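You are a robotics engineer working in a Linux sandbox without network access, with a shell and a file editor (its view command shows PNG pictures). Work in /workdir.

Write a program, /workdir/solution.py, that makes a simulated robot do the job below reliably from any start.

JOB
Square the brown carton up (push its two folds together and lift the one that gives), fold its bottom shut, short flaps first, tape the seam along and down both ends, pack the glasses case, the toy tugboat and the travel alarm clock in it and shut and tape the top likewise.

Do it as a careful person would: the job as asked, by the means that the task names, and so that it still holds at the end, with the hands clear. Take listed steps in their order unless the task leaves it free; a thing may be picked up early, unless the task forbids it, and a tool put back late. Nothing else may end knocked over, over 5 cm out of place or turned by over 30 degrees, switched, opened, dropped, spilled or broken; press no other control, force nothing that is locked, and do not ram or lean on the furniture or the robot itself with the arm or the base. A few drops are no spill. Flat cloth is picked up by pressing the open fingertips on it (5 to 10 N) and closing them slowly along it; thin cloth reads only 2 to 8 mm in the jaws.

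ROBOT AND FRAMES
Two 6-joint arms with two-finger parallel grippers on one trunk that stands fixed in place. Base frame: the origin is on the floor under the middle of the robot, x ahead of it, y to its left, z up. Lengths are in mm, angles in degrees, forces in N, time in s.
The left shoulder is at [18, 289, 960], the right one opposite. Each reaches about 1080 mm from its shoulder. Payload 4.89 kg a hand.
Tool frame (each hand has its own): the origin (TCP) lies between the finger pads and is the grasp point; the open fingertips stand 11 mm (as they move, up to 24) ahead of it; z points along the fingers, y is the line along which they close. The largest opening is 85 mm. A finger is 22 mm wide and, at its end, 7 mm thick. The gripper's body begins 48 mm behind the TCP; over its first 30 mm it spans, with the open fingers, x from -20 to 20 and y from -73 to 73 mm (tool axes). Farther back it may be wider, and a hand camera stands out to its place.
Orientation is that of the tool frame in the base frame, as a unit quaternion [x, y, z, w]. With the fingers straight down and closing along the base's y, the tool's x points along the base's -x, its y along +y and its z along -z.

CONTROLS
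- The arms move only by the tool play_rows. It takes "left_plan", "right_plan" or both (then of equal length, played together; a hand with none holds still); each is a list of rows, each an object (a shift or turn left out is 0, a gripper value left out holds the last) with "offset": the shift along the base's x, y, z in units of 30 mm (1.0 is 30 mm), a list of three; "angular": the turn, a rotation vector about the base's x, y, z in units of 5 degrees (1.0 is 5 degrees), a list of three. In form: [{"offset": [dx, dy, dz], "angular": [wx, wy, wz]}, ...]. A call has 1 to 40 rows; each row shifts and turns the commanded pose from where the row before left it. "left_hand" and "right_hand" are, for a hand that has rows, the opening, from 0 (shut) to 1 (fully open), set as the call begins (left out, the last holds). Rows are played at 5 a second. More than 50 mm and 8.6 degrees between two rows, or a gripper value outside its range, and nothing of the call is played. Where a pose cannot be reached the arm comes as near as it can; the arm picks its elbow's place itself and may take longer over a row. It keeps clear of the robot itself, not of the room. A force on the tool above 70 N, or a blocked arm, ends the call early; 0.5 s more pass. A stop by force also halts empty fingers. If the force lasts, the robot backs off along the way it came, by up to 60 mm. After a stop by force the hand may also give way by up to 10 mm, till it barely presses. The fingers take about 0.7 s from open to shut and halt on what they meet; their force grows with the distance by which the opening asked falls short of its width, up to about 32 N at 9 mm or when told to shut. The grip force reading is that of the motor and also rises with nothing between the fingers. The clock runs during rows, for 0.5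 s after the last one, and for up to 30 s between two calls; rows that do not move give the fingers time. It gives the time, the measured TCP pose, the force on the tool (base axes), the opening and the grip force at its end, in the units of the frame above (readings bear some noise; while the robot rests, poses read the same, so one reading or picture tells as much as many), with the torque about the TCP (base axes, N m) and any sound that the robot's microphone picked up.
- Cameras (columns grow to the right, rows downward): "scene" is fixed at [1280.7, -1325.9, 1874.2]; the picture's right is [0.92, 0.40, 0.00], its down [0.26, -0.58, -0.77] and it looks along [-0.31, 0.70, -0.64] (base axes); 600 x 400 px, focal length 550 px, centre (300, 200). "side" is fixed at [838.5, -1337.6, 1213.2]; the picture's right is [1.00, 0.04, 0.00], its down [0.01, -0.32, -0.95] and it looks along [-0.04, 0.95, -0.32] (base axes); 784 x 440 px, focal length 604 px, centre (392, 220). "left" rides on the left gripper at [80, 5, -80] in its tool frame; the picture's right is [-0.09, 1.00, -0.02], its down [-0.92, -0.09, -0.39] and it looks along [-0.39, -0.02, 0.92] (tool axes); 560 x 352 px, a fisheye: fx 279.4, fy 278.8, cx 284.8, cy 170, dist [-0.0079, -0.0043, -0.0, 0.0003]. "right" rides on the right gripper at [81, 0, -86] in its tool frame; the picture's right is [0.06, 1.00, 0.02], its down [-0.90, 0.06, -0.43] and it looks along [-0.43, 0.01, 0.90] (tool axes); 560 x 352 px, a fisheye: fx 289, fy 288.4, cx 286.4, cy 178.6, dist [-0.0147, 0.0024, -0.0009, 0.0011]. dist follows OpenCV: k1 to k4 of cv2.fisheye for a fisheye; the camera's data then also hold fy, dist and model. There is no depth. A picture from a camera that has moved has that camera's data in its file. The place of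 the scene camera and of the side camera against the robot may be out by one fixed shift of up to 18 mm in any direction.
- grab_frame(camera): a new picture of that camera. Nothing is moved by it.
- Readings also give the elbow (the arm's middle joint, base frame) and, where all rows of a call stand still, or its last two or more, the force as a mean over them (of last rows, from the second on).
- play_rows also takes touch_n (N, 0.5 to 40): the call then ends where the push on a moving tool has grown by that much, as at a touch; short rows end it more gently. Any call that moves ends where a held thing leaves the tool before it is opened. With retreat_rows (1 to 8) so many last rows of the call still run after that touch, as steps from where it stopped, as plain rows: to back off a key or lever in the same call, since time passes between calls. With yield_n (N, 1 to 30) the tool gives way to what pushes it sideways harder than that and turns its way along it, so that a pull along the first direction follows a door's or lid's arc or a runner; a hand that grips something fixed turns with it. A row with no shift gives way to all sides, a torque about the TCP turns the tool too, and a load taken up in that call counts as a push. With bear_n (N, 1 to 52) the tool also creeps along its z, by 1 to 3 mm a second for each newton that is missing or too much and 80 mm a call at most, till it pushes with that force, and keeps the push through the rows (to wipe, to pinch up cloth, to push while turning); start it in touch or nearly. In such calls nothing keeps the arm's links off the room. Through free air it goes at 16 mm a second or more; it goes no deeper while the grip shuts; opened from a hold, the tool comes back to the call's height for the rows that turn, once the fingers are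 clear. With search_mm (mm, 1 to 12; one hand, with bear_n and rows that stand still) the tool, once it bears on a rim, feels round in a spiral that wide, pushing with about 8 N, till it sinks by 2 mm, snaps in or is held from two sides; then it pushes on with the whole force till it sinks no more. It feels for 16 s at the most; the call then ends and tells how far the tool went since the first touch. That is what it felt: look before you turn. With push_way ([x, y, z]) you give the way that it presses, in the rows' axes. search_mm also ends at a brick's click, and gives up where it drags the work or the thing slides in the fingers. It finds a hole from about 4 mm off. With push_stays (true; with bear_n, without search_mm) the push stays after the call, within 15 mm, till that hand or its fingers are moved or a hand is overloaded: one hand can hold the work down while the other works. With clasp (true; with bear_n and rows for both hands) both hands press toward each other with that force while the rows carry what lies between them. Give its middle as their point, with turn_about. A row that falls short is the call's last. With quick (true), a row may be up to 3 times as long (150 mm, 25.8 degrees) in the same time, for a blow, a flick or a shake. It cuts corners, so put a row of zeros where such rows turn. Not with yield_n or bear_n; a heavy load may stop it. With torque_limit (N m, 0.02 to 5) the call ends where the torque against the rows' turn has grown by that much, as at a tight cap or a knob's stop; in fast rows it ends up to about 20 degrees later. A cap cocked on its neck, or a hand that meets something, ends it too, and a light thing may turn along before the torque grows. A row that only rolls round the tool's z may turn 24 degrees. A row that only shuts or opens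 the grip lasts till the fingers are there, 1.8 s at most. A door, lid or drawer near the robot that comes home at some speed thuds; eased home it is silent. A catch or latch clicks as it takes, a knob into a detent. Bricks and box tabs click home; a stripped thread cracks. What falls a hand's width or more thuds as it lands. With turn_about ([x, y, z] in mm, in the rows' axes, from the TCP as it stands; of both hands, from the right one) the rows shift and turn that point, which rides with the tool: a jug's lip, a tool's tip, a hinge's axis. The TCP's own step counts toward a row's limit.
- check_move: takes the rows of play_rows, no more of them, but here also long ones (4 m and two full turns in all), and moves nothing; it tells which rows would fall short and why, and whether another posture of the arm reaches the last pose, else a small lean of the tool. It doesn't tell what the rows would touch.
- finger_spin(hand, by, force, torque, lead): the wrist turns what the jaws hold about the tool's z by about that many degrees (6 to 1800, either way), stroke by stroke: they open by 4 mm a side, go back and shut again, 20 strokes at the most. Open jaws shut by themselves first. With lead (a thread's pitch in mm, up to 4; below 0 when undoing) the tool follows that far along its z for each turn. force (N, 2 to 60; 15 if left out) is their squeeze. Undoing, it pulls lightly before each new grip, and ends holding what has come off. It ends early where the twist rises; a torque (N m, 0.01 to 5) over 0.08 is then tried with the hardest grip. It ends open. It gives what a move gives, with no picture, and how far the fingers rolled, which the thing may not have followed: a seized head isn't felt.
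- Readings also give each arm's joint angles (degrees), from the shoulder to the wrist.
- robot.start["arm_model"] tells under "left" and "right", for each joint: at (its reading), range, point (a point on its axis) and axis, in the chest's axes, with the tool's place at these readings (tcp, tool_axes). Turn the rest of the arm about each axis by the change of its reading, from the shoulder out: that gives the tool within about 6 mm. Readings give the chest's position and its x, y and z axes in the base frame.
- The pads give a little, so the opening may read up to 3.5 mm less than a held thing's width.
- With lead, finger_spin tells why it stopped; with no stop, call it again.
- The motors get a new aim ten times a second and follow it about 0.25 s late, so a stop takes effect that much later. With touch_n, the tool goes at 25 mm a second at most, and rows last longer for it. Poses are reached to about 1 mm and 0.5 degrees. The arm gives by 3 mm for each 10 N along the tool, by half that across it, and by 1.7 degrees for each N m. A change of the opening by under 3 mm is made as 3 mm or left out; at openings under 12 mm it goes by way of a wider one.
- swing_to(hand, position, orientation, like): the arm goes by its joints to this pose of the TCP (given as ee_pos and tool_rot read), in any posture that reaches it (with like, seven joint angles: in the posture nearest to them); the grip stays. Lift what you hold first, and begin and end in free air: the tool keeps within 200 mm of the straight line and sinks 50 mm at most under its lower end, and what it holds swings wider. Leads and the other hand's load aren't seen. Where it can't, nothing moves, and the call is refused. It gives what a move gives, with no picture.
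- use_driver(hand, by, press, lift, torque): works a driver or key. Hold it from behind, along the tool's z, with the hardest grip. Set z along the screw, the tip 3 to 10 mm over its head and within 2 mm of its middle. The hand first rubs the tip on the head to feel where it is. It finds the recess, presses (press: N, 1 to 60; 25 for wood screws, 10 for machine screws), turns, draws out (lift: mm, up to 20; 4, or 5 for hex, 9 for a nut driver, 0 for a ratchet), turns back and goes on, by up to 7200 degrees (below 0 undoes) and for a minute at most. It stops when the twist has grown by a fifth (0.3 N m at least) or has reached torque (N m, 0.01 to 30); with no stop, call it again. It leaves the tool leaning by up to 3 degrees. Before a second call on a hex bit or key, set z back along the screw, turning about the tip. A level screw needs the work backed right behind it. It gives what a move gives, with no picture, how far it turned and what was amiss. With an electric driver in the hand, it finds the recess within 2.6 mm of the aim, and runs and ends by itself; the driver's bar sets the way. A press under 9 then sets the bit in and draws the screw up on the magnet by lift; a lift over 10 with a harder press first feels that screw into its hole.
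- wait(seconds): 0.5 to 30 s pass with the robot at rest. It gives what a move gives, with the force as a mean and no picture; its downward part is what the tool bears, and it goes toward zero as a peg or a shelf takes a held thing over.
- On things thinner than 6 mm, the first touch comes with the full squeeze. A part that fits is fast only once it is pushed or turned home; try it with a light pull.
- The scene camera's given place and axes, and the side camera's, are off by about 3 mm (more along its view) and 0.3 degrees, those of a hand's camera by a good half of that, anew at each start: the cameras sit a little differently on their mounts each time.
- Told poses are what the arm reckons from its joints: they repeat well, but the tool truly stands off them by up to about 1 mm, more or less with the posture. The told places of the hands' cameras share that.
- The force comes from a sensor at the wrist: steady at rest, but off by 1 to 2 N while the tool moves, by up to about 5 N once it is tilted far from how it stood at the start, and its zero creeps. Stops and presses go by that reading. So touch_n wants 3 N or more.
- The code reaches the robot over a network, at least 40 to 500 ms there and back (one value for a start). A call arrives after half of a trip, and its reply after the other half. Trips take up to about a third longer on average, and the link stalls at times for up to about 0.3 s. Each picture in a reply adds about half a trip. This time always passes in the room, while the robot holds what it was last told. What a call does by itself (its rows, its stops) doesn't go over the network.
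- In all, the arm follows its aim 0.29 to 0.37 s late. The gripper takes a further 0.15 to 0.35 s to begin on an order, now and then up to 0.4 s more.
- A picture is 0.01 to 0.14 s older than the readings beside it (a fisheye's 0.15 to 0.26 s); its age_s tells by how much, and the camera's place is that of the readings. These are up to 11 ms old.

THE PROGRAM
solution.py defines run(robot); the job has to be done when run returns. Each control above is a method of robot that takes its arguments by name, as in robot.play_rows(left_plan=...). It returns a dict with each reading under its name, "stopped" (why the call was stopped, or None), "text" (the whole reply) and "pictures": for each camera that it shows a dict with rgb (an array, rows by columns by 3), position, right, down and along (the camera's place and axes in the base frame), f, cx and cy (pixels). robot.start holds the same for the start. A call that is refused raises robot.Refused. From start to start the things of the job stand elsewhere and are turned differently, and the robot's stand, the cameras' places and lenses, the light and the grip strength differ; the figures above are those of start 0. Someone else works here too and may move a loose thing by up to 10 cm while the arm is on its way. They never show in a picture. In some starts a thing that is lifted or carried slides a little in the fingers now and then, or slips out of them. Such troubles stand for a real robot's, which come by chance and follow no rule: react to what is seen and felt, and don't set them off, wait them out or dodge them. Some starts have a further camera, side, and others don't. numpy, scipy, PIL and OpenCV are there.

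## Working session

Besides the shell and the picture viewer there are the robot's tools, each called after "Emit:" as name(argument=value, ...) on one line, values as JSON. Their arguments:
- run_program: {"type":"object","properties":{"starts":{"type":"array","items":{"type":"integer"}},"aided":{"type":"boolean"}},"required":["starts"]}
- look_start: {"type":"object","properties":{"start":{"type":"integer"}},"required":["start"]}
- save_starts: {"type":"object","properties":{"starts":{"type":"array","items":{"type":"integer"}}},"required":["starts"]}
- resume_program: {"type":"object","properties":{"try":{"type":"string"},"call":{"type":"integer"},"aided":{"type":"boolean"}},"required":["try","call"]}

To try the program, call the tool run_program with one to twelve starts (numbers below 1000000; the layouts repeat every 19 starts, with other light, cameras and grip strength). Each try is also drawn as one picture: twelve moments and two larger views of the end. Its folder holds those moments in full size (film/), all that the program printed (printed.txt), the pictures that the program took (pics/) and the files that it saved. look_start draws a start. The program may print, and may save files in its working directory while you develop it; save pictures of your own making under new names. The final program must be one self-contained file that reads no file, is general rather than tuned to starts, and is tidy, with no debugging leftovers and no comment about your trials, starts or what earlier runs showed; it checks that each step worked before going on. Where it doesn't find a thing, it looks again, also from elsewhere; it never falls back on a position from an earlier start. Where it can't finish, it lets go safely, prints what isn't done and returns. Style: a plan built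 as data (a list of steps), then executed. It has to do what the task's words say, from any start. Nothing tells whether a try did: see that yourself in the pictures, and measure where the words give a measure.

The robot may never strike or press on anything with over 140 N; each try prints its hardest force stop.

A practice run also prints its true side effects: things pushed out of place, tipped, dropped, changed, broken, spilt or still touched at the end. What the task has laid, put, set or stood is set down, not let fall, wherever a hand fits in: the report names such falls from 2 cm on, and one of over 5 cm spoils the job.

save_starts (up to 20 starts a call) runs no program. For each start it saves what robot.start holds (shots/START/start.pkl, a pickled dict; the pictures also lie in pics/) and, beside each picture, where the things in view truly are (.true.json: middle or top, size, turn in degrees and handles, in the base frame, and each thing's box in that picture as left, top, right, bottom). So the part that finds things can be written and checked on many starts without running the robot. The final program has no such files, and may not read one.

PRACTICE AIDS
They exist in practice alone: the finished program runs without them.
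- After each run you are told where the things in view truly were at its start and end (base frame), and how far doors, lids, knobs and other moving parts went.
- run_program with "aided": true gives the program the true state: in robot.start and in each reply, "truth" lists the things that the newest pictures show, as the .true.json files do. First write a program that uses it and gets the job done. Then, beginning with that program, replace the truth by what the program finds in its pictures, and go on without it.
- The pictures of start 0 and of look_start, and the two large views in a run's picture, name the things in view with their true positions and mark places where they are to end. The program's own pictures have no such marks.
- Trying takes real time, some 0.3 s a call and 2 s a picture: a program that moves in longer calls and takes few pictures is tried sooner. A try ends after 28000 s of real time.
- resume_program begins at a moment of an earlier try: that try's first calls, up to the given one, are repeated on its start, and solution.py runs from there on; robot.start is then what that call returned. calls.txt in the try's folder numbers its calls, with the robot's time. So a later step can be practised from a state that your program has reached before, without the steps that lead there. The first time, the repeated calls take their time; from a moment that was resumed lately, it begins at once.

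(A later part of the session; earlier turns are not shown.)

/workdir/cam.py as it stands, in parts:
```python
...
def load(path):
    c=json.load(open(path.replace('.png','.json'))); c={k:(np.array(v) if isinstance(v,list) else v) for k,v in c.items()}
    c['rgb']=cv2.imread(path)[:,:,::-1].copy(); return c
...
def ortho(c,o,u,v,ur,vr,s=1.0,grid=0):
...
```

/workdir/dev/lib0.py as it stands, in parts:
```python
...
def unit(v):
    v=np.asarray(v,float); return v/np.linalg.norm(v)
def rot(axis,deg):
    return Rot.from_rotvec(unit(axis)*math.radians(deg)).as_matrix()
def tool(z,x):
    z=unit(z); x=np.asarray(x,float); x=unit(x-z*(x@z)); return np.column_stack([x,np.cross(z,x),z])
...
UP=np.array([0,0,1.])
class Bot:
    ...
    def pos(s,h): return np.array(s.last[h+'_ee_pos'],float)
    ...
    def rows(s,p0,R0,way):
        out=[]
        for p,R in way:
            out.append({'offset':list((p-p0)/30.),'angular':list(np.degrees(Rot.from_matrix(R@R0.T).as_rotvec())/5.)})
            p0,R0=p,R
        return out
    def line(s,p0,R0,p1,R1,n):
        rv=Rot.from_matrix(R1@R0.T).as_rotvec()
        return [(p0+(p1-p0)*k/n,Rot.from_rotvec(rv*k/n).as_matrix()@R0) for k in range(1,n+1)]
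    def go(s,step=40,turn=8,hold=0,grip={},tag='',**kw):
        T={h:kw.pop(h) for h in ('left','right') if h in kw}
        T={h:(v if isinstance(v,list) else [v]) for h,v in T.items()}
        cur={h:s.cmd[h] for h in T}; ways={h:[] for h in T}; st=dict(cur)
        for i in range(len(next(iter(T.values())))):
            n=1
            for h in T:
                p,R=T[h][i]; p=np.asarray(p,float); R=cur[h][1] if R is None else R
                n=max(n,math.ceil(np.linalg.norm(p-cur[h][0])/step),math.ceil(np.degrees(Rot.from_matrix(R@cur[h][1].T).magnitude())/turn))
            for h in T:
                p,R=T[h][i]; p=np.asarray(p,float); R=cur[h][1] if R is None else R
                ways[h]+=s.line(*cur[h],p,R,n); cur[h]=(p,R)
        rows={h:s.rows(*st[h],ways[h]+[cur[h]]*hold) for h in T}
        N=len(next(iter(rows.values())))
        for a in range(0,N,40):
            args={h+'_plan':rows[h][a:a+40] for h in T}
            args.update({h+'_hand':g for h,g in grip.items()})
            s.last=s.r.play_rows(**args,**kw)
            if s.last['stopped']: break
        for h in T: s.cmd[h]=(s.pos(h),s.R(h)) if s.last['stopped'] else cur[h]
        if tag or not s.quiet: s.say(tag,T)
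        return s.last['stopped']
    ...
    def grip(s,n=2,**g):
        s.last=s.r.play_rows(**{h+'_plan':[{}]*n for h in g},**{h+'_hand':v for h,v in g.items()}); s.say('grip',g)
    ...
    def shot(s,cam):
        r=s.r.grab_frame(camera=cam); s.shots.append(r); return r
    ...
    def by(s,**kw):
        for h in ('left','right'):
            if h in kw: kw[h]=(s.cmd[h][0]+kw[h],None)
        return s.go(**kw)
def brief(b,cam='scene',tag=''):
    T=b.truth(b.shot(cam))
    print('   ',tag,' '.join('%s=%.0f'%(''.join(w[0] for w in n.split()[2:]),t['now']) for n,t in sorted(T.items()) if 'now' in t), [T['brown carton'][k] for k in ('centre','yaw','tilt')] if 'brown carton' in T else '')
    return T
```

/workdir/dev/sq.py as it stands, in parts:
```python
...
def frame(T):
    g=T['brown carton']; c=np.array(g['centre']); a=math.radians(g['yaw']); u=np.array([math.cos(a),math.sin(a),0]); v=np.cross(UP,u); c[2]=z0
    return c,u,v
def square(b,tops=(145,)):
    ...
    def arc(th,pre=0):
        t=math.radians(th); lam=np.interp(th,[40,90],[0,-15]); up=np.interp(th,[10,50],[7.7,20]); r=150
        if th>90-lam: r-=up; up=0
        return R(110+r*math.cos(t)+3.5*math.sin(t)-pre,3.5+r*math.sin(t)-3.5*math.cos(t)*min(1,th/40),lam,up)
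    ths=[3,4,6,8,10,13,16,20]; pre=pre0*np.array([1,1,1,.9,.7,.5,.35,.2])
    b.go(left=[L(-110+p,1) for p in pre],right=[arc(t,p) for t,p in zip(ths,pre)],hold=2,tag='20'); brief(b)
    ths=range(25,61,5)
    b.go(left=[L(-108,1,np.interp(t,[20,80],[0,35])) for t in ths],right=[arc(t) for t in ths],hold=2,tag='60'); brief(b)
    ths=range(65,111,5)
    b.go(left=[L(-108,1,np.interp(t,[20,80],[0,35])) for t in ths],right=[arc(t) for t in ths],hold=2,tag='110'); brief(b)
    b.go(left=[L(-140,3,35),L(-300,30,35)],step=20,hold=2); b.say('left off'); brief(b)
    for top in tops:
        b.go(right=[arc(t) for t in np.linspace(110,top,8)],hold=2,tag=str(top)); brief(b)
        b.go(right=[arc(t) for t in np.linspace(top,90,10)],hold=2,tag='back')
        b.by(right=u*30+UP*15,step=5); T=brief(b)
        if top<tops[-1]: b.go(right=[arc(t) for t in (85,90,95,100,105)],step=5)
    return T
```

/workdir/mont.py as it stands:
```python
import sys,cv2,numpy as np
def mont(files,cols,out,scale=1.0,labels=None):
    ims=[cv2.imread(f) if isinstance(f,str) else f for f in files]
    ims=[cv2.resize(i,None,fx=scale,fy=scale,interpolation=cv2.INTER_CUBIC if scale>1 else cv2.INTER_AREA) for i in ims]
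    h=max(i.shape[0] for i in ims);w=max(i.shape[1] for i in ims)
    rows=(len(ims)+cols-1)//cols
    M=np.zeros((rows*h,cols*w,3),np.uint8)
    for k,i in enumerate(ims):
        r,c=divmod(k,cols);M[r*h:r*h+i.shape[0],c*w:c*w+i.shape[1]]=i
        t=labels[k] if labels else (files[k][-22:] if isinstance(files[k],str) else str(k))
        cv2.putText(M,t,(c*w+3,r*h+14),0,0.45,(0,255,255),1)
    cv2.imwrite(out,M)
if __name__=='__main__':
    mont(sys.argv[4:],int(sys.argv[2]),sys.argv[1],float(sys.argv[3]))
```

Emit:
run_program(starts=[4], aided=true)

```text
start 4: the program ran to its end; ended at 41 s after 23 calls; force stops 0; side effects: lp carton right is still touched; picture: runs/010_start4/film.png
truly, at the start (base frame, mm): brown carton middle [577.0, -6.0, 718.0], turned -94.0 degrees; glasses case middle [895.0, 138.0, 732.0], turned -50.0 degrees; brown carton inside top [535.0, -3.0, 794.0], turned -94.0 degrees; toy tugboat middle [861.0, 45.0, 738.0], turned 64.0 degrees; travel alarm clock middle [800.0, 132.0, 743.0], turned -133.0 degrees; leaflet middle [807.0, -292.0, 848.0], turned -126.0 degrees; brown carton back top flap middle [652.0, -161.0, 727.0], turned to 0.0 degrees (shut 90.0, open 0.0); brown carton back wall middle [566.0, -155.0, 727.0], turned to 178.0 degrees (shut 90.0, open 0.0); brown carton back bottom flap middle [480.0, -149.0, 727.0], turned to 0.0 degrees (shut 90.0, open 0.0); brown carton front top flap middle [663.0, -12.0, 718.0], turned to 0.0 degrees (shut 90.0, open 0.0); red tape gun middle [358.0, -361.0, 745.0], turned -52.0 degrees; brown carton left top flap middle [661.0, 23.0, 724.0], turned to 0.0 degrees (shut 90.0, open 0.0); brown carton left wall middle [579.0, 29.0, 724.0], turned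 to 2.0 degrees (shut 90.0, open 0.0); brown carton front bottom flap middle [490.0, 0.0, 718.0], turned to 0.0 degrees (shut 90.0, open 0.0)
truly, at the end (base frame, mm): brown carton middle [585.0, 34.0, 718.0], turned -94.0 degrees; glasses case middle [895.0, 138.0, 732.0], turned -50.0 degrees; brown carton inside top [543.0, 37.0, 794.0], turned -94.0 degrees; toy tugboat middle [861.0, 45.0, 738.0], turned 64.0 degrees; travel alarm clock middle [800.0, 132.0, 743.0], turned -133.0 degrees; brown carton right wall middle [578.0, -63.0, 793.0], turned to 101.0 degrees (shut 90.0, open 0.0); brown carton right bottom flap middle [496.0, -57.0, 793.0], turned to 0.0 degrees (shut 90.0, open 0.0); brown carton right top flap middle [660.0, -69.0, 793.0], turned to 0.0 degrees (shut 90.0, open 0.0); brown carton back wall middle [587.0, 63.0, 868.0], turned to 79.0 degrees (shut 90.0, open 0.0); brown carton back bottom flap middle [501.0, 69.0, 868.0], turned to 0.0 degrees (shut 90.0, open 0.0); brown carton left wall middle [594.0, 160.0, 793.0], turned to 101.0 degrees (shut 90.0, open 0.0); brown carton back top flap middle [673.0, 56.0, 868.0], turned to 0.0 degrees (shut 90.0, open 0.0); brown carton left bottom flap middle [512.0, 166.0, 793.0], turned to -0.0 degrees (shut 90.0, open 0.0); brown carton left top flap middle [676.0, 154.0, 793.0], turned to -0.0 degrees (shut 90.0, open 0.0); brown carton front bottom flap middle [499.0, 40.0, 718.0], turned to 0.1 degrees (shut 90.0, open 0.0); brown carton front top flap middle [671.0, 28.0, 718.0], turned to 0.0 degrees (shut 90.0, open 0.0)
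truly, parts that move: brown carton back top flap turns from 90 (shut) to 0 (open) degrees: 0 at the start, 0 to 0 on the way, 0 at the end; brown carton back wall turns from 90 (shut) to 0 (open) degrees: 178 at the start, 45 to 178 on the way, 79 at the end; brown carton back bottom flap turns from 90 (shut) to 0 (open) degrees: 0 at the start, 0 to 0 on the way, 0 at the end; brown carton front top flap turns from 90 (shut) to 0 (open) degrees: 0 at the start, 0 to 0.1 on the way, 0 at the end; brown carton left top flap turns from 90 (shut) to 0 (open) degrees: 0 at the start, 0 to 0 on the way, -0 at the end; brown carton left wall turns from 90 (shut) to 0 (open) degrees: 2 at the start, 2 to 135 on the way, 101 at the end; brown carton front bottom flap turns from 90 (shut) to 0 (open) degrees: 0 at the start, 0 to 0.2 on the way, 0.1 at the end; brown carton left bottom flap turns from 90 (shut) to 0 (open) degrees: 0 at the start, 0 to 0 on the way, -0 at the end
push t=8.5 l p[585.9, 113.7, 737.4] F[1.0, 28.8, 2.3] M[0.5, -0.16, -0.23] o51.7 | r p[558.4, -276.1, 737.6] F[-1.4, -28.0, 0.9] M[-0.26, 0.3, 0.07] o51.1 
20 t=11.2 l p[585.2, 115.4, 737.2] F[0.5, 10.0, 0.3] M[0.17, -0.05, -0.13] o51.7 | r p[558.0, -270.1, 778.8] F[-0.6, -9.9, 0.2] M[-0.18, 0.08, 0.0] o51.1 
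     bbf=0 btf=0 bw=165 fbf=0 ftf=0 lbf=0 ltf=0 lw=15 rbf=-0 [[576.0, -5.0, 720.0], -94.0, 1]
60 t=14.6 l p[586.5, 120.3, 740.3] F[-0.4, 3.0, -1.6] M[-0.04, -0.11, 0.09] o51.1 | r p[563.4, -205.1, 848.9] F[0.2, -3.0, 0.1] M[0.08, 0.07, 0.01] o51.1 
     bbf=0 btf=0 bw=117 fbf=0 ftf=0 lbf=0 ltf=0 lw=63 rbf=-0 [[578.0, -8.0, 722.0], -94.0, 2]
110 t=17.9 l p[586.5, 124.3, 740.3] F[-1.1, 8.2, -0.7] M[-0.83, -0.15, 0.14] o51.1 | r p[571.7, -82.0, 864.8] F[-0.1, -7.3, -0.5] M[-0.08, 0.07, 0.0] o51.1 
     bbf=0 btf=0 bw=52 fbf=0 ftf=0 lbf=-0 ltf=-0 lw=128 rbf=0 rtf=0 rw=128 [[576.0, -38.0, 731.0], -94.0, 7]
left off t=21.3 l p[598.7, 313.4, 769.1] F[-1.4, 1.3, -0.2] M[-0.13, -0.19, 0.11] o51.1 | r p[571.9, -80.4, 865.7] F[0.6, -1.6, -0.4] M[0.11, 0.08, -0.01] o51.1 
     bbf=0 btf=0 bw=61 fbf=0 ftf=0 lbf=-0 ltf=-0 lw=119 rbf=0 rtf=0 rw=119 [[576.0, -30.0, 718.0], -94.0, 0]
140 t=24.1 r p[576.9, -24.8, 836.9] F[-1.0, -8.0, 19.9] M[0.04, 0.21, -0.04] o52.7 
     bbf=0 btf=0 bw=45 fbf=0 ftf=0 lbf=-0 ltf=-0 lw=135 rbf=0 rtf=0 rw=135 [[580.0, -1.0, 718.0], -94.0, 0]
back t=25.6 r p[573.9, -48.1, 849.2] F[0.4, -0.8, -0.8] M[0.0, 0.06, -0.03] o51.1 stopped in row 4 (right hand): the held thing left the tool; the comma
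     bbf=0 btf=0 bw=74 fbf=0 ftf=0 lbf=-0 ltf=-0 lw=106 rbf=0 rtf=0 rw=106 [[580.0, 5.0, 718.0], -94.0, 0]
150 t=37.0 r p[578.6, -10.8, 823.6] F[-1.1, -9.6, 27.5] M[0.08, 0.25, 0.01] o52.4 
     bbf=0 btf=0 bw=45 fbf=0 ftf=0 lbf=-0 ltf=-0 lw=135 rbf=0 rtf=0 rw=135 [[584.0, 27.0, 718.0], -94.0, 0]
back t=38.4 r p[574.9, -34.9, 839.8] F[0.7, -0.9, -1.2] M[-0.02, 0.09, -0.03] o50.4 stopped in row 4 (right hand): the held thing left the tool; the comma
     bbf=0 btf=0 bw=79 fbf=0 ftf=0 lbf=-0 ltf=-0 lw=101 rbf=0 rtf=0 rw=101 [[585.0, 34.0, 718.0], -94.0, 0]
```

```bash
cd /workdir
python3 - <<'E'
s=open('dev/lib0.py').read()
i=s.index("        rows={h:s.rows(*st[h]"); j=s.index("        if tag or not s.quiet")
s=s[:i]+'''        ways={h:ways[h]+[cur[h]]*hold for h in T}
        import re
        while len(next(iter(ways.values()))):
            args={h+'_plan':s.rows(*s.cmd[h],ways[h][:40]) for h in T}
            args.update({h+'_hand':g for h,g in grip.items()})
            s.last=s.r.play_rows(**args,**kw); why=s.last['stopped']
            if not why:
                for h in T: s.cmd[h]=ways[h][:40][-1]; ways[h]=ways[h][40:]
                continue
            for h in T: s.cmd[h]=(s.pos(h),s.R(h))
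            if 'held thing left' not in why: break
            print('   (cont)',why[:50])
            k=max(0,int(re.search(r'row (\\d+)',why).group(1))-1)
            for h in T:
                w=ways[h][k:] or ways[h][-1:]; ways[h]=s.line(*s.cmd[h],*w[0],3)+w[1:]
'''+s[j:]
open('dev/lib0.py','w').write(s)
s=open('dev/sq.py').read()
s=s.replace("b.go(right=[arc(t) for t in np.linspace(110,top,8)],hold=2,tag=str(top)); brief(b)","b.go(right=[arc(t) for t in np.linspace(110,top,8)],hold=10,tag=str(top)); brief(b)")
s=s.replace("np.linspace(top,90,10)]","np.linspace(top,60,15)]")
open('dev/sq.py','w').write(s)
E
cat > dev/turn.py <<'E'
def turn(b,c,u,h0,h1,deg,lean=60,squeeze=4,zc=None,spread=0.6,along=None):
    # c: centre of the box on the table; h0,h1 centre heights before/after; rotate about u by deg
    v=np.cross(UP,u); C=np.array([c[0],c[1],z0+h0])
    def pose(side,ang,out,z):
        Rr=rot(u,ang-deg/2); sl,cl=math.sin(math.radians(lean)),math.cos(math.radians(lean))
        zt=-side*u*sl-UP*cl
        R=Rr@tool(zt,UP*sl-side*u*cl)
        tip=np.array([11 if lean<89 else 0,0,21.])
        return (np.array([c[0],c[1],z0+z])+side*u*(113.5+out)-R@tip,R)
    b.go(left=pose(-1,0,60,h0+130),right=pose(1,0,60,h0+130),grip={'left':spread,'right':spread})
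    b.go(left=pose(-1,0,25,h0),right=pose(1,0,25,h0),hold=2,tag='beside')
    b.go(left=pose(-1,0,0,h0),right=pose(1,0,0,h0),step=5,hold=2,tag='touch')
    b.go(left=pose(-1,0,-squeeze,h0),right=pose(1,0,-squeeze,h0),step=2,hold=2,tag='clasp'); brief(b)
    up=165
    b.go(left=pose(-1,0,-squeeze,up),right=pose(1,0,-squeeze,up),step=20,hold=2,tag='lift'); brief(b)
    A=np.linspace(0,deg,int(abs(deg)/6)+1)[1:]
    b.go(left=[pose(-1,a,-squeeze,up) for a in A],right=[pose(1,a,-squeeze,up) for a in A],hold=2,tag='turned'); brief(b)
    b.go(left=pose(-1,deg,-squeeze,h1),right=pose(1,deg,-squeeze,h1),step=8,hold=2,tag='down'); brief(b)
    b.go(left=pose(-1,deg,30,h1),right=pose(1,deg,30,h1),step=5,hold=2,tag='off')
    b.go(left=pose(-1,deg,80,h1+150),right=pose(1,deg,80,h1+150),hold=2); return brief(b)
E
cat > dev/e6.py <<'E'
def run(robot):
    b=Bot(robot); b.quiet=True
    T=square(b,(137,))
    b.by(right=UP*120)
    c,u,v=frame(T)
    c=(np.array(T['brown carton']['centre'])+np.array(T['brown carton back wall']['centre']))/2
    turn(b,c,u,78,123,-90,lean=89.9)
E
sed -i 's/T=square(b,(137,))/T=square(b,(137,)); b.quiet=False/; s/lean=89.9/lean=55/' dev/e6.py
cat dev/lib0.py dev/sq.py dev/turn.py dev/e6.py > solution.py
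```

```text
(no output)
```

Emit:
run_program(starts=[4], aided=true)

```text
start 4: the program ran to its end; ended at 60 s after 34 calls; force stops 0; side effects: none; picture: runs/011_start4/film.png
truly, at the start (base frame, mm): brown carton middle [577.0, -6.0, 718.0], turned -94.0 degrees; glasses case middle [895.0, 138.0, 732.0], turned -50.0 degrees; brown carton inside top [535.0, -3.0, 794.0], turned -94.0 degrees; toy tugboat middle [861.0, 45.0, 738.0], turned 64.0 degrees; travel alarm clock middle [800.0, 132.0, 743.0], turned -133.0 degrees; leaflet middle [807.0, -292.0, 848.0], turned -126.0 degrees; brown carton back top flap middle [652.0, -161.0, 727.0], turned to 0.0 degrees (shut 90.0, open 0.0); brown carton back wall middle [566.0, -155.0, 727.0], turned to 178.0 degrees (shut 90.0, open 0.0); brown carton back bottom flap middle [480.0, -149.0, 727.0], turned to 0.0 degrees (shut 90.0, open 0.0); brown carton front top flap middle [663.0, -12.0, 718.0], turned to 0.0 degrees (shut 90.0, open 0.0); red tape gun middle [358.0, -361.0, 745.0], turned -52.0 degrees; brown carton left top flap middle [661.0, 23.0, 724.0], turned to 0.0 degrees (shut 90.0, open 0.0); brown carton left wall middle [579.0, 29.0, 724.0], turned to 2.0 degrees (shut 90.0, open 0.0); brown carton front bottom flap middle [490.0, 0.0, 718.0], turned to 0.0 degrees (shut 90.0, open 0.0)
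truly, at the end (base frame, mm): brown carton middle [502.0, -5.0, 840.0], turned -94.0 degrees; glasses case middle [895.0, 138.0, 732.0], turned -50.0 degrees; brown carton inside top [578.0, -11.0, 882.0], turned -94.0 degrees; toy tugboat middle [861.0, 45.0, 738.0], turned 64.0 degrees; travel alarm clock middle [800.0, 132.0, 743.0], turned -133.0 degrees; brown carton right bottom flap middle [570.0, -122.0, 922.0], turned to -0.0 degrees (shut 90.0, open 0.0); brown carton left bottom flap middle [587.0, 101.0, 922.0], turned to -0.0 degrees (shut 90.0, open 0.0); brown carton right wall middle [570.0, -122.0, 840.0], turned to 90.0 degrees (shut 90.0, open 0.0); brown carton left wall middle [587.0, 101.0, 840.0], turned to 90.0 degrees (shut 90.0, open 0.0); brown carton back bottom flap middle [655.0, -16.0, 926.0], turned to 0.0 degrees (shut 90.0, open 0.0); brown carton front bottom flap middle [502.0, -5.0, 926.0], turned to 0.2 degrees (shut 90.0, open 0.0); brown carton right top flap middle [570.0, -122.0, 757.0], turned to -0.0 degrees (shut 90.0, open 0.0); brown carton left top flap middle [587.0, 101.0, 757.0], turned to 0.0 degrees (shut 90.0, open 0.0); brown carton back wall middle [655.0, -16.0, 840.0], turned to 90.0 degrees (shut 90.0, open 0.0); leaflet middle [807.0, -292.0, 848.0], turned -126.0 degrees; brown carton back top flap middle [654.0, -16.0, 753.0], turned to 1.1 degrees (shut 90.0, open 0.0)
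truly, parts that move: brown carton back top flap turns from 90 (shut) to 0 (open) degrees: 0 at the start, 0 to 1.1 on the way, 1.1 at the end; brown carton back wall turns from 90 (shut) to 0 (open) degrees: 178 at the start, 45 to 178 on the way, 90 at the end; brown carton back bottom flap turns from 90 (shut) to 0 (open) degrees: 0 at the start, 0 to 0 on the way, 0 at the end; brown carton front top flap turns from 90 (shut) to 0 (open) degrees: 0 at the start, 0 to 0.1 on the way, 0.1 at the end; brown carton left top flap turns from 90 (shut) to 0 (open) degrees: 0 at the start, 0 to 0 on the way, 0 at the end; brown carton left wall turns from 90 (shut) to 0 (open) degrees: 2 at the start, 2 to 135 on the way, 90 at the end; brown carton front bottom flap turns from 90 (shut) to 0 (open) degrees: 0 at the start, 0 to 0.2 on the way, 0.2 at the end; brown carton left bottom flap turns from 90 (shut) to 0 (open) degrees: 0 at the start, 0 to 0 on the way, -0 at the end
9, 15.0] M[0.03, 0.23, -0.02] o52.0 
     bbf=0 btf=0 bw=45 fbf=0 ftf=0 lbf=-0 ltf=0 lw=135 rbf=-0 rtf=-0 rw=135 [[579.0, -8.0, 718.0], -94.0, 0]
   (cont) stopped in row 4 (right hand): the held thing left
back t=31.1 r p[563.4, -204.5, 849.9] F[0.0, -0.3, 0.0] M[0.04, 0.01, 0.0] o51.1 
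     bbf=0 btf=0 bw=94 lbf=-0 ltf=0 lw=86 rbf=-0 rtf=-0 rw=86 [[580.0, -5.0, 718.0], -94.0, 0]
 t=34.6 r p[560.5, -234.8, 984.6] F[0.3, -0.1, -1.2] M[-0.01, 0.05, -0.02] o51.1 
 t=39.5 l p[591.0, 185.0, 926.7] F[-0.9, 1.0, -0.9] M[-0.15, -0.12, 0.06] o51.1 | r p[563.0, -206.5, 926.2] F[-7.3, -1.0, 2.5] M[-0.2, -0.25, -0.79] o51.1 
beside t=41.4 l p[587.9, 150.7, 795.7] F[-0.9, 0.7, -0.6] M[-0.08, -0.1, 0.09] o51.1 | r p[565.1, -171.8, 795.9] F[-7.3, -0.8, 2.2] M[-0.17, -0.26, -0.8] o51.1 
touch t=43.7 l p[586.0, 125.9, 796.5] F[-0.6, 2.6, -1.2] M[-0.14, -0.08, 0.01] o51.1 | r p[568.0, -148.0, 798.5] F[-7.2, -2.2, 1.5] M[-0.11, -0.28, -0.83] o51.1 
clasp t=45.4 l p[585.7, 124.8, 797.2] F[-0.1, 11.8, -1.6] M[-0.08, -0.09, 0.03] o51.7 | r p[567.9, -147.2, 798.2] F[-8.3, -11.8, 2.3] M[-0.15, -0.31, -0.83] o51.7 
     bbf=0 btf=0 bw=90 fbf=0 ftf=0 lbf=-0 ltf=0 lw=90 rbf=-0 rtf=-0 rw=90 [[579.0, -11.0, 718.0], -94.0, 0]
lift t=47.6 l p[586.4, 125.4, 883.3] F[-0.3, 11.7, -2.0] M[-0.15, -0.15, 0.08] o51.7 | r p[567.3, -146.5, 882.9] F[-8.3, -11.2, 1.1] M[-0.19, -0.33, -0.87] o51.7 
     bbf=0 btf=0 bw=90 fbf=0 ftf=0 lbf=-0 ltf=0 lw=90 rbf=-0 rtf=-0 rw=90 [[579.0, -10.0, 803.0], -94.0, 1]
turned t=51.8 l p[591.1, 125.7, 883.6] F[-2.0, 12.8, 0.0] M[0.0, -0.31, 0.41] o51.7 | r p[572.0, -146.4, 882.9] F[-5.6, -8.9, 1.1] M[-0.34, -0.28, -0.51] o52.0 
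     bbf=0 btf=0 bw=90 fbf=0 ftf=0 lbf=-0 ltf=0 lw=90 rbf=-0 rtf=-0 rw=90 [[502.0, -5.0, 882.0], -94.0, 90]
down t=54.3 l p[590.8, 125.4, 841.9] F[-2.4, 12.9, 1.1] M[-0.06, -0.43, 0.47] o52.0 | r p[572.4, -146.4, 842.2] F[-5.4, -9.2, 4.8] M[-0.29, -0.4, -0.52] o52.0 
     bbf=0 btf=1 bw=90 fbf=0 ftf=0 lbf=-0 ltf=0 lw=90 rbf=-0 rtf=-0 rw=90 [[502.0, -5.0, 840.0], -94.0, 90]
   (cont) stopped in row 4 (right hand): the held thing left
off t=57.8 l p[592.9, 155.8, 840.8] F[-3.0, 2.1, 0.4] M[-0.02, -0.29, 0.44] o51.1 | r p[570.2, -176.6, 840.8] F[-4.8, 1.7, 1.3] M[-0.26, -0.3, -0.53] o51.1 
 t=59.7 l p[596.7, 206.1, 991.0] F[-2.9, 1.9, 0.2] M[-0.05, -0.26, 0.44] o51.1 | r p[566.5, -226.7, 991.3] F[-5.0, 2.1, 1.8] M[-0.34, -0.33, -0.53] o51.1 
     bbf=0 btf=1 bw=90 fbf=0 lbf=-0 ltf=0 lw=90 rbf=-0 rtf=-0 rw=90 [[502.0, -5.0, 840.0], -94.0, 90]
```

```bash
cd /workdir; R=$(ls -d runs/* | tail -1); sed -n 9,14p $R/printed.txt | cut -c1-200; python3 mont.py tmp/a.png 3 0.9 $(ls $R/pics/*.png | grep -v 000_ | tail -n 6)
```

```text
     bbf=0 btf=0 bw=62 fbf=0 ftf=0 lbf=-0 ltf=0 lw=118 rbf=-0 rtf=-0 rw=118 [[576.0, -28.0, 718.0], -94.0, 0]
137 t=25.7 r p[576.1, -29.6, 839.3] F[-0.5, -6.9, 15.0] M[0.03, 0.23, -0.02] o52.0 
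     bbf=0 btf=0 bw=45 fbf=0 ftf=0 lbf=-0 ltf=0 lw=135 rbf=-0 rtf=-0 rw=135 [[579.0, -8.0, 718.0], -94.0, 0]
   (cont) stopped in row 4 (right hand): the held thing left
back t=31.1 r p[563.4, -204.5, 849.9] F[0.0, -0.3, 0.0] M[0.04, 0.01, 0.0] o51.1 
     bbf=0 btf=0 bw=94 lbf=-0 ltf=0 lw=86 rbf=-0 rtf=-0 rw=86 [[580.0, -5.0, 718.0], -94.0, 0]
```

View /workdir/tmp/a.png

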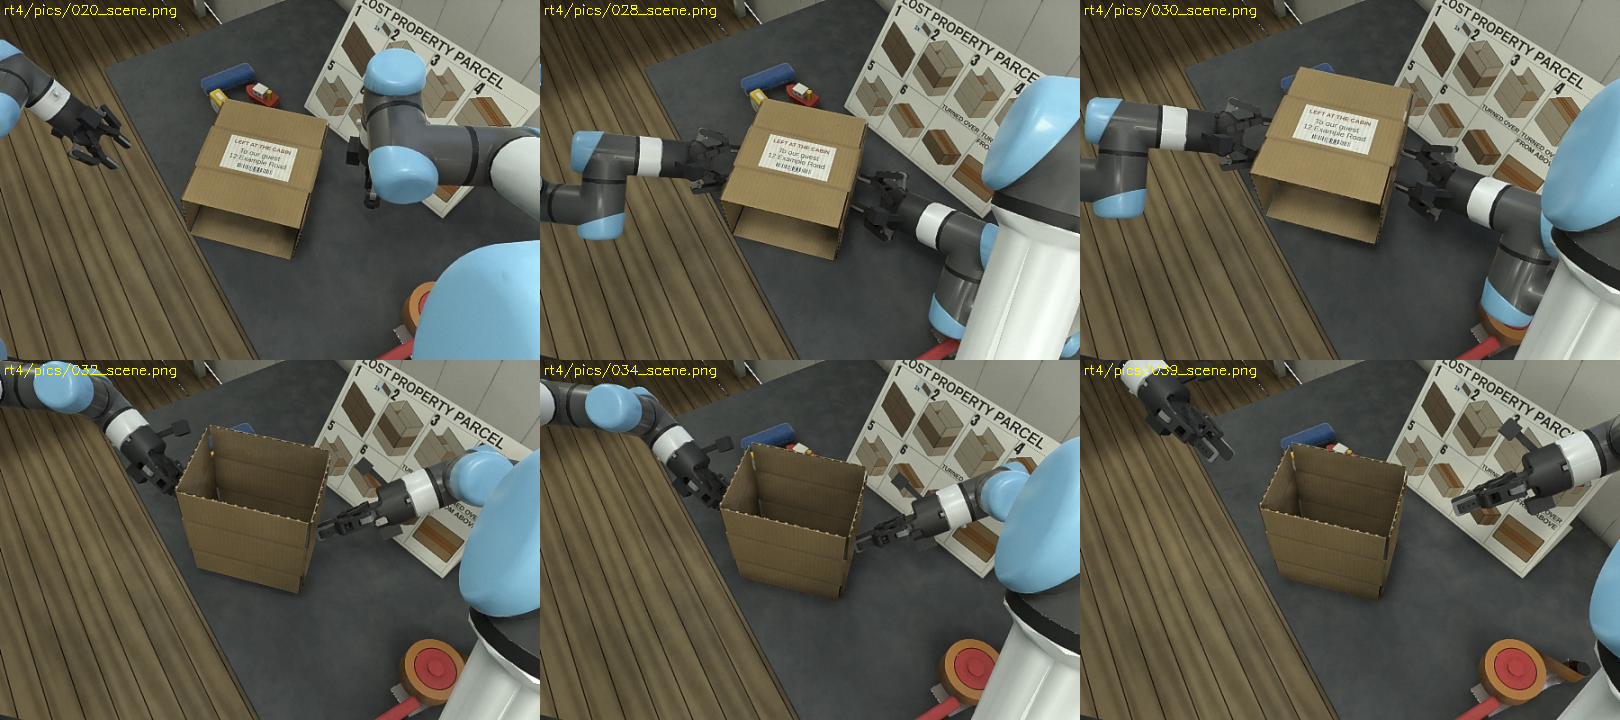

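```bash
cd /workdir
cat > dev/e7.py <<'E'
def run(robot):
    b=Bot(robot); b.quiet=True
    CAM=np.array([81,0,-86.])
    def look(target,d,dist,xh):
        Rc=tool(d,xh); R=Rc@rot([0,1,0],25.5)
        return target-unit(d)*dist-R@CAM,R
    p=np.array([560,200,950.])
    out=[]
    b.go(left=(p,tool(-UP,[-1,0,0])),right=look(p+UP*70,[0,1,0],380,[0,0,1]),hold=3,tag='a')
    for x,gs in (([-1,0,0],(1,)),([0,1,0],(1,0.6,0.35,0))):
        for g in gs:
            b.go(left=(p,tool(-UP,x)),grip={'left':g},hold=6,tag='b')
            out.append((b.pos('left'),b.R('left'),b.last['left_opening'],b.shot('right')['pictures']['right']))
    pickle.dump(out,open('hand.pkl','wb'))
E
cat dev/lib0.py dev/e7.py > solution.py
```

```text
(no output)
```

Emit:
run_program(starts=[4])

```text
start 4: the program ran to its end; ended at 19 s after 11 calls; force stops 0; side effects: lp carton leaflet is still touched; picture: runs/012_start4/film.png
truly, at the start (base frame, mm): brown carton middle [577.0, -6.0, 718.0], turned -94.0 degrees; glasses case middle [895.0, 138.0, 732.0], turned -50.0 degrees; brown carton inside top [535.0, -3.0, 794.0], turned -94.0 degrees; toy tugboat middle [861.0, 45.0, 738.0], turned 64.0 degrees; travel alarm clock middle [800.0, 132.0, 743.0], turned -133.0 degrees; leaflet middle [807.0, -292.0, 848.0], turned -126.0 degrees; brown carton back top flap middle [652.0, -161.0, 727.0], turned to 0.0 degrees (shut 90.0, open 0.0); brown carton back wall middle [566.0, -155.0, 727.0], turned to 178.0 degrees (shut 90.0, open 0.0); brown carton back bottom flap middle [480.0, -149.0, 727.0], turned to 0.0 degrees (shut 90.0, open 0.0); brown carton front top flap middle [663.0, -12.0, 718.0], turned to 0.0 degrees (shut 90.0, open 0.0);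 red tape gun middle [358.0, -361.0, 745.0], turned -52.0 degrees; brown carton left top flap middle [661.0, 23.0, 724.0], turned to 0.0 degrees (shut 90.0, open 0.0); brown carton left wall middle [579.0, 29.0, 724.0], turned to 2.0 degrees (shut 90.0, open 0.0); brown carton front bottom flap middle [490.0, 0.0, 718.0], turned to 0.0 degrees (shut 90.0, open 0.0)
truly, at the end (base frame, mm): brown carton middle [577.0, -6.0, 718.0], turned -94.0 degrees; glasses case middle [895.0, 138.0, 732.0], turned -50.0 degrees; brown carton inside top [535.0, -3.0, 794.0], turned -94.0 degrees; toy tugboat middle [861.0, 45.0, 738.0], turned 64.0 degrees; travel alarm clock middle [800.0, 132.0, 743.0], turned -133.0 degrees; brown carton back wall middle [566.0, -155.0, 727.0], turned to 178.0 degrees (shut 90.0, open 0.0); brown carton left wall middle [579.0, 29.0, 724.0], turned to 2.0 degrees (shut 90.0, open 0.0); brown carton back bottom flap middle [480.0, -149.0, 727.0], turned to 0.0 degrees (shut 90.0, open 0.0); brown carton front bottom flap middle [490.0, 0.0, 718.0], turned to 0.0 degrees (shut 90.0, open 0.0); brown carton left bottom flap middle [497.0, 35.0, 724.0], turned to 0.0 degrees (shut 90.0, open 0.0); brown carton back top flap middle [652.0, -161.0, 727.0], turned to 0.0 degrees (shut 90.0, open 0.0); brown carton front top flap middle [663.0, -12.0, 718.0], turned to 0.0 degrees (shut 90.0, open 0.0); brown carton left top flap middle [661.0, 23.0, 724.0], turned to 0.0 degrees (shut 90.0, open 0.0); leaflet middle [823.0, -306.0, 848.0], turned -122.0 degrees; red tape gun middle [358.0, -361.0, 745.0], turned -52.0 degrees
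truly, parts that move: brown carton back top flap turns from 90 (shut) to 0 (open) degrees: 0 at the start, 0 to 0 on the way, 0 at the end; brown carton back wall turns from 90 (shut) to 0 (open) degrees: 178 at the start, 178 to 178 on the way, 178 at the end; brown carton back bottom flap turns from 90 (shut) to 0 (open) degrees: 0 at the start, 0 to 0 on the way, 0 at the end; brown carton front top flap turns from 90 (shut) to 0 (open) degrees: 0 at the start, 0 to 0 on the way, 0 at the end; brown carton left top flap turns from 90 (shut) to 0 (open) degrees: 0 at the start, 0 to 0 on the way, 0 at the end; brown carton left wall turns from 90 (shut) to 0 (open) degrees: 2 at the start, 2 to 2 on the way, 2 at the end; brown carton front bottom flap turns from 90 (shut) to 0 (open) degrees: 0 at the start, 0 to 0 on the way, 0 at the end; brown carton left bottom flap turns from 90 (shut) to 0 (open) degrees: 0 at the start, 0 to 0 on the way, 0 at the end
a t=4.7 l p[560.9, 200.7, 950.5] F[0.4, 0.1, 0.2] M[0.01, 0.07, 0.0] o85.1 | r p[560.5, -67.4, 984.2] F[-9.8, -1.4, 2.2] M[-0.38, 0.68, -1.28] o85.1 
b t=6.8 l p[560.9, 200.7, 950.5] F[0.5, 0.0, -0.1] M[0.03, 0.09, 0.0] o85.1 
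b t=11.2 l p[560.9, 200.6, 950.7] F[-0.2, 0.4, 0.0] M[-0.05, -0.01, 0.02] o85.1 
b t=14.0 l p[560.9, 200.6, 950.7] F[-0.2, 0.3, 0.2] M[-0.03, -0.01, 0.01] o51.1 
b t=16.7 l p[560.9, 200.6, 950.7] F[0.0, 0.3, 0.3] M[-0.03, 0.01, 0.02] o29.2 
b t=19.3 l p[560.9, 200.6, 950.7] F[0.2, 0.4, 0.0] M[-0.05, 0.04, 0.01] o0.0
```

```bash
cd /workdir; R=$(ls -d runs/* | tail -1); python3 -c "
from cam import *
from mont import mont
import pickle,glob
D=pickle.load(open(glob.glob('$R/**/hand.pkl',recursive=True)[0],'rb'))
ims=[]
for k,(p,R,o,c) in enumerate(D):
    c=dict(c); c['rgb']=(255*(c['rgb']/255.)**0.55).astype(np.uint8)
    ims.append(ortho(c,p,R[:,0] if k==0 else R[:,1],-R[:,2],(-70,130) if k==0 else (-100,100),(-40,220),1.9,20))
mont(ims,5,'tmp/a.png')
"
```

```text
(no output)
```

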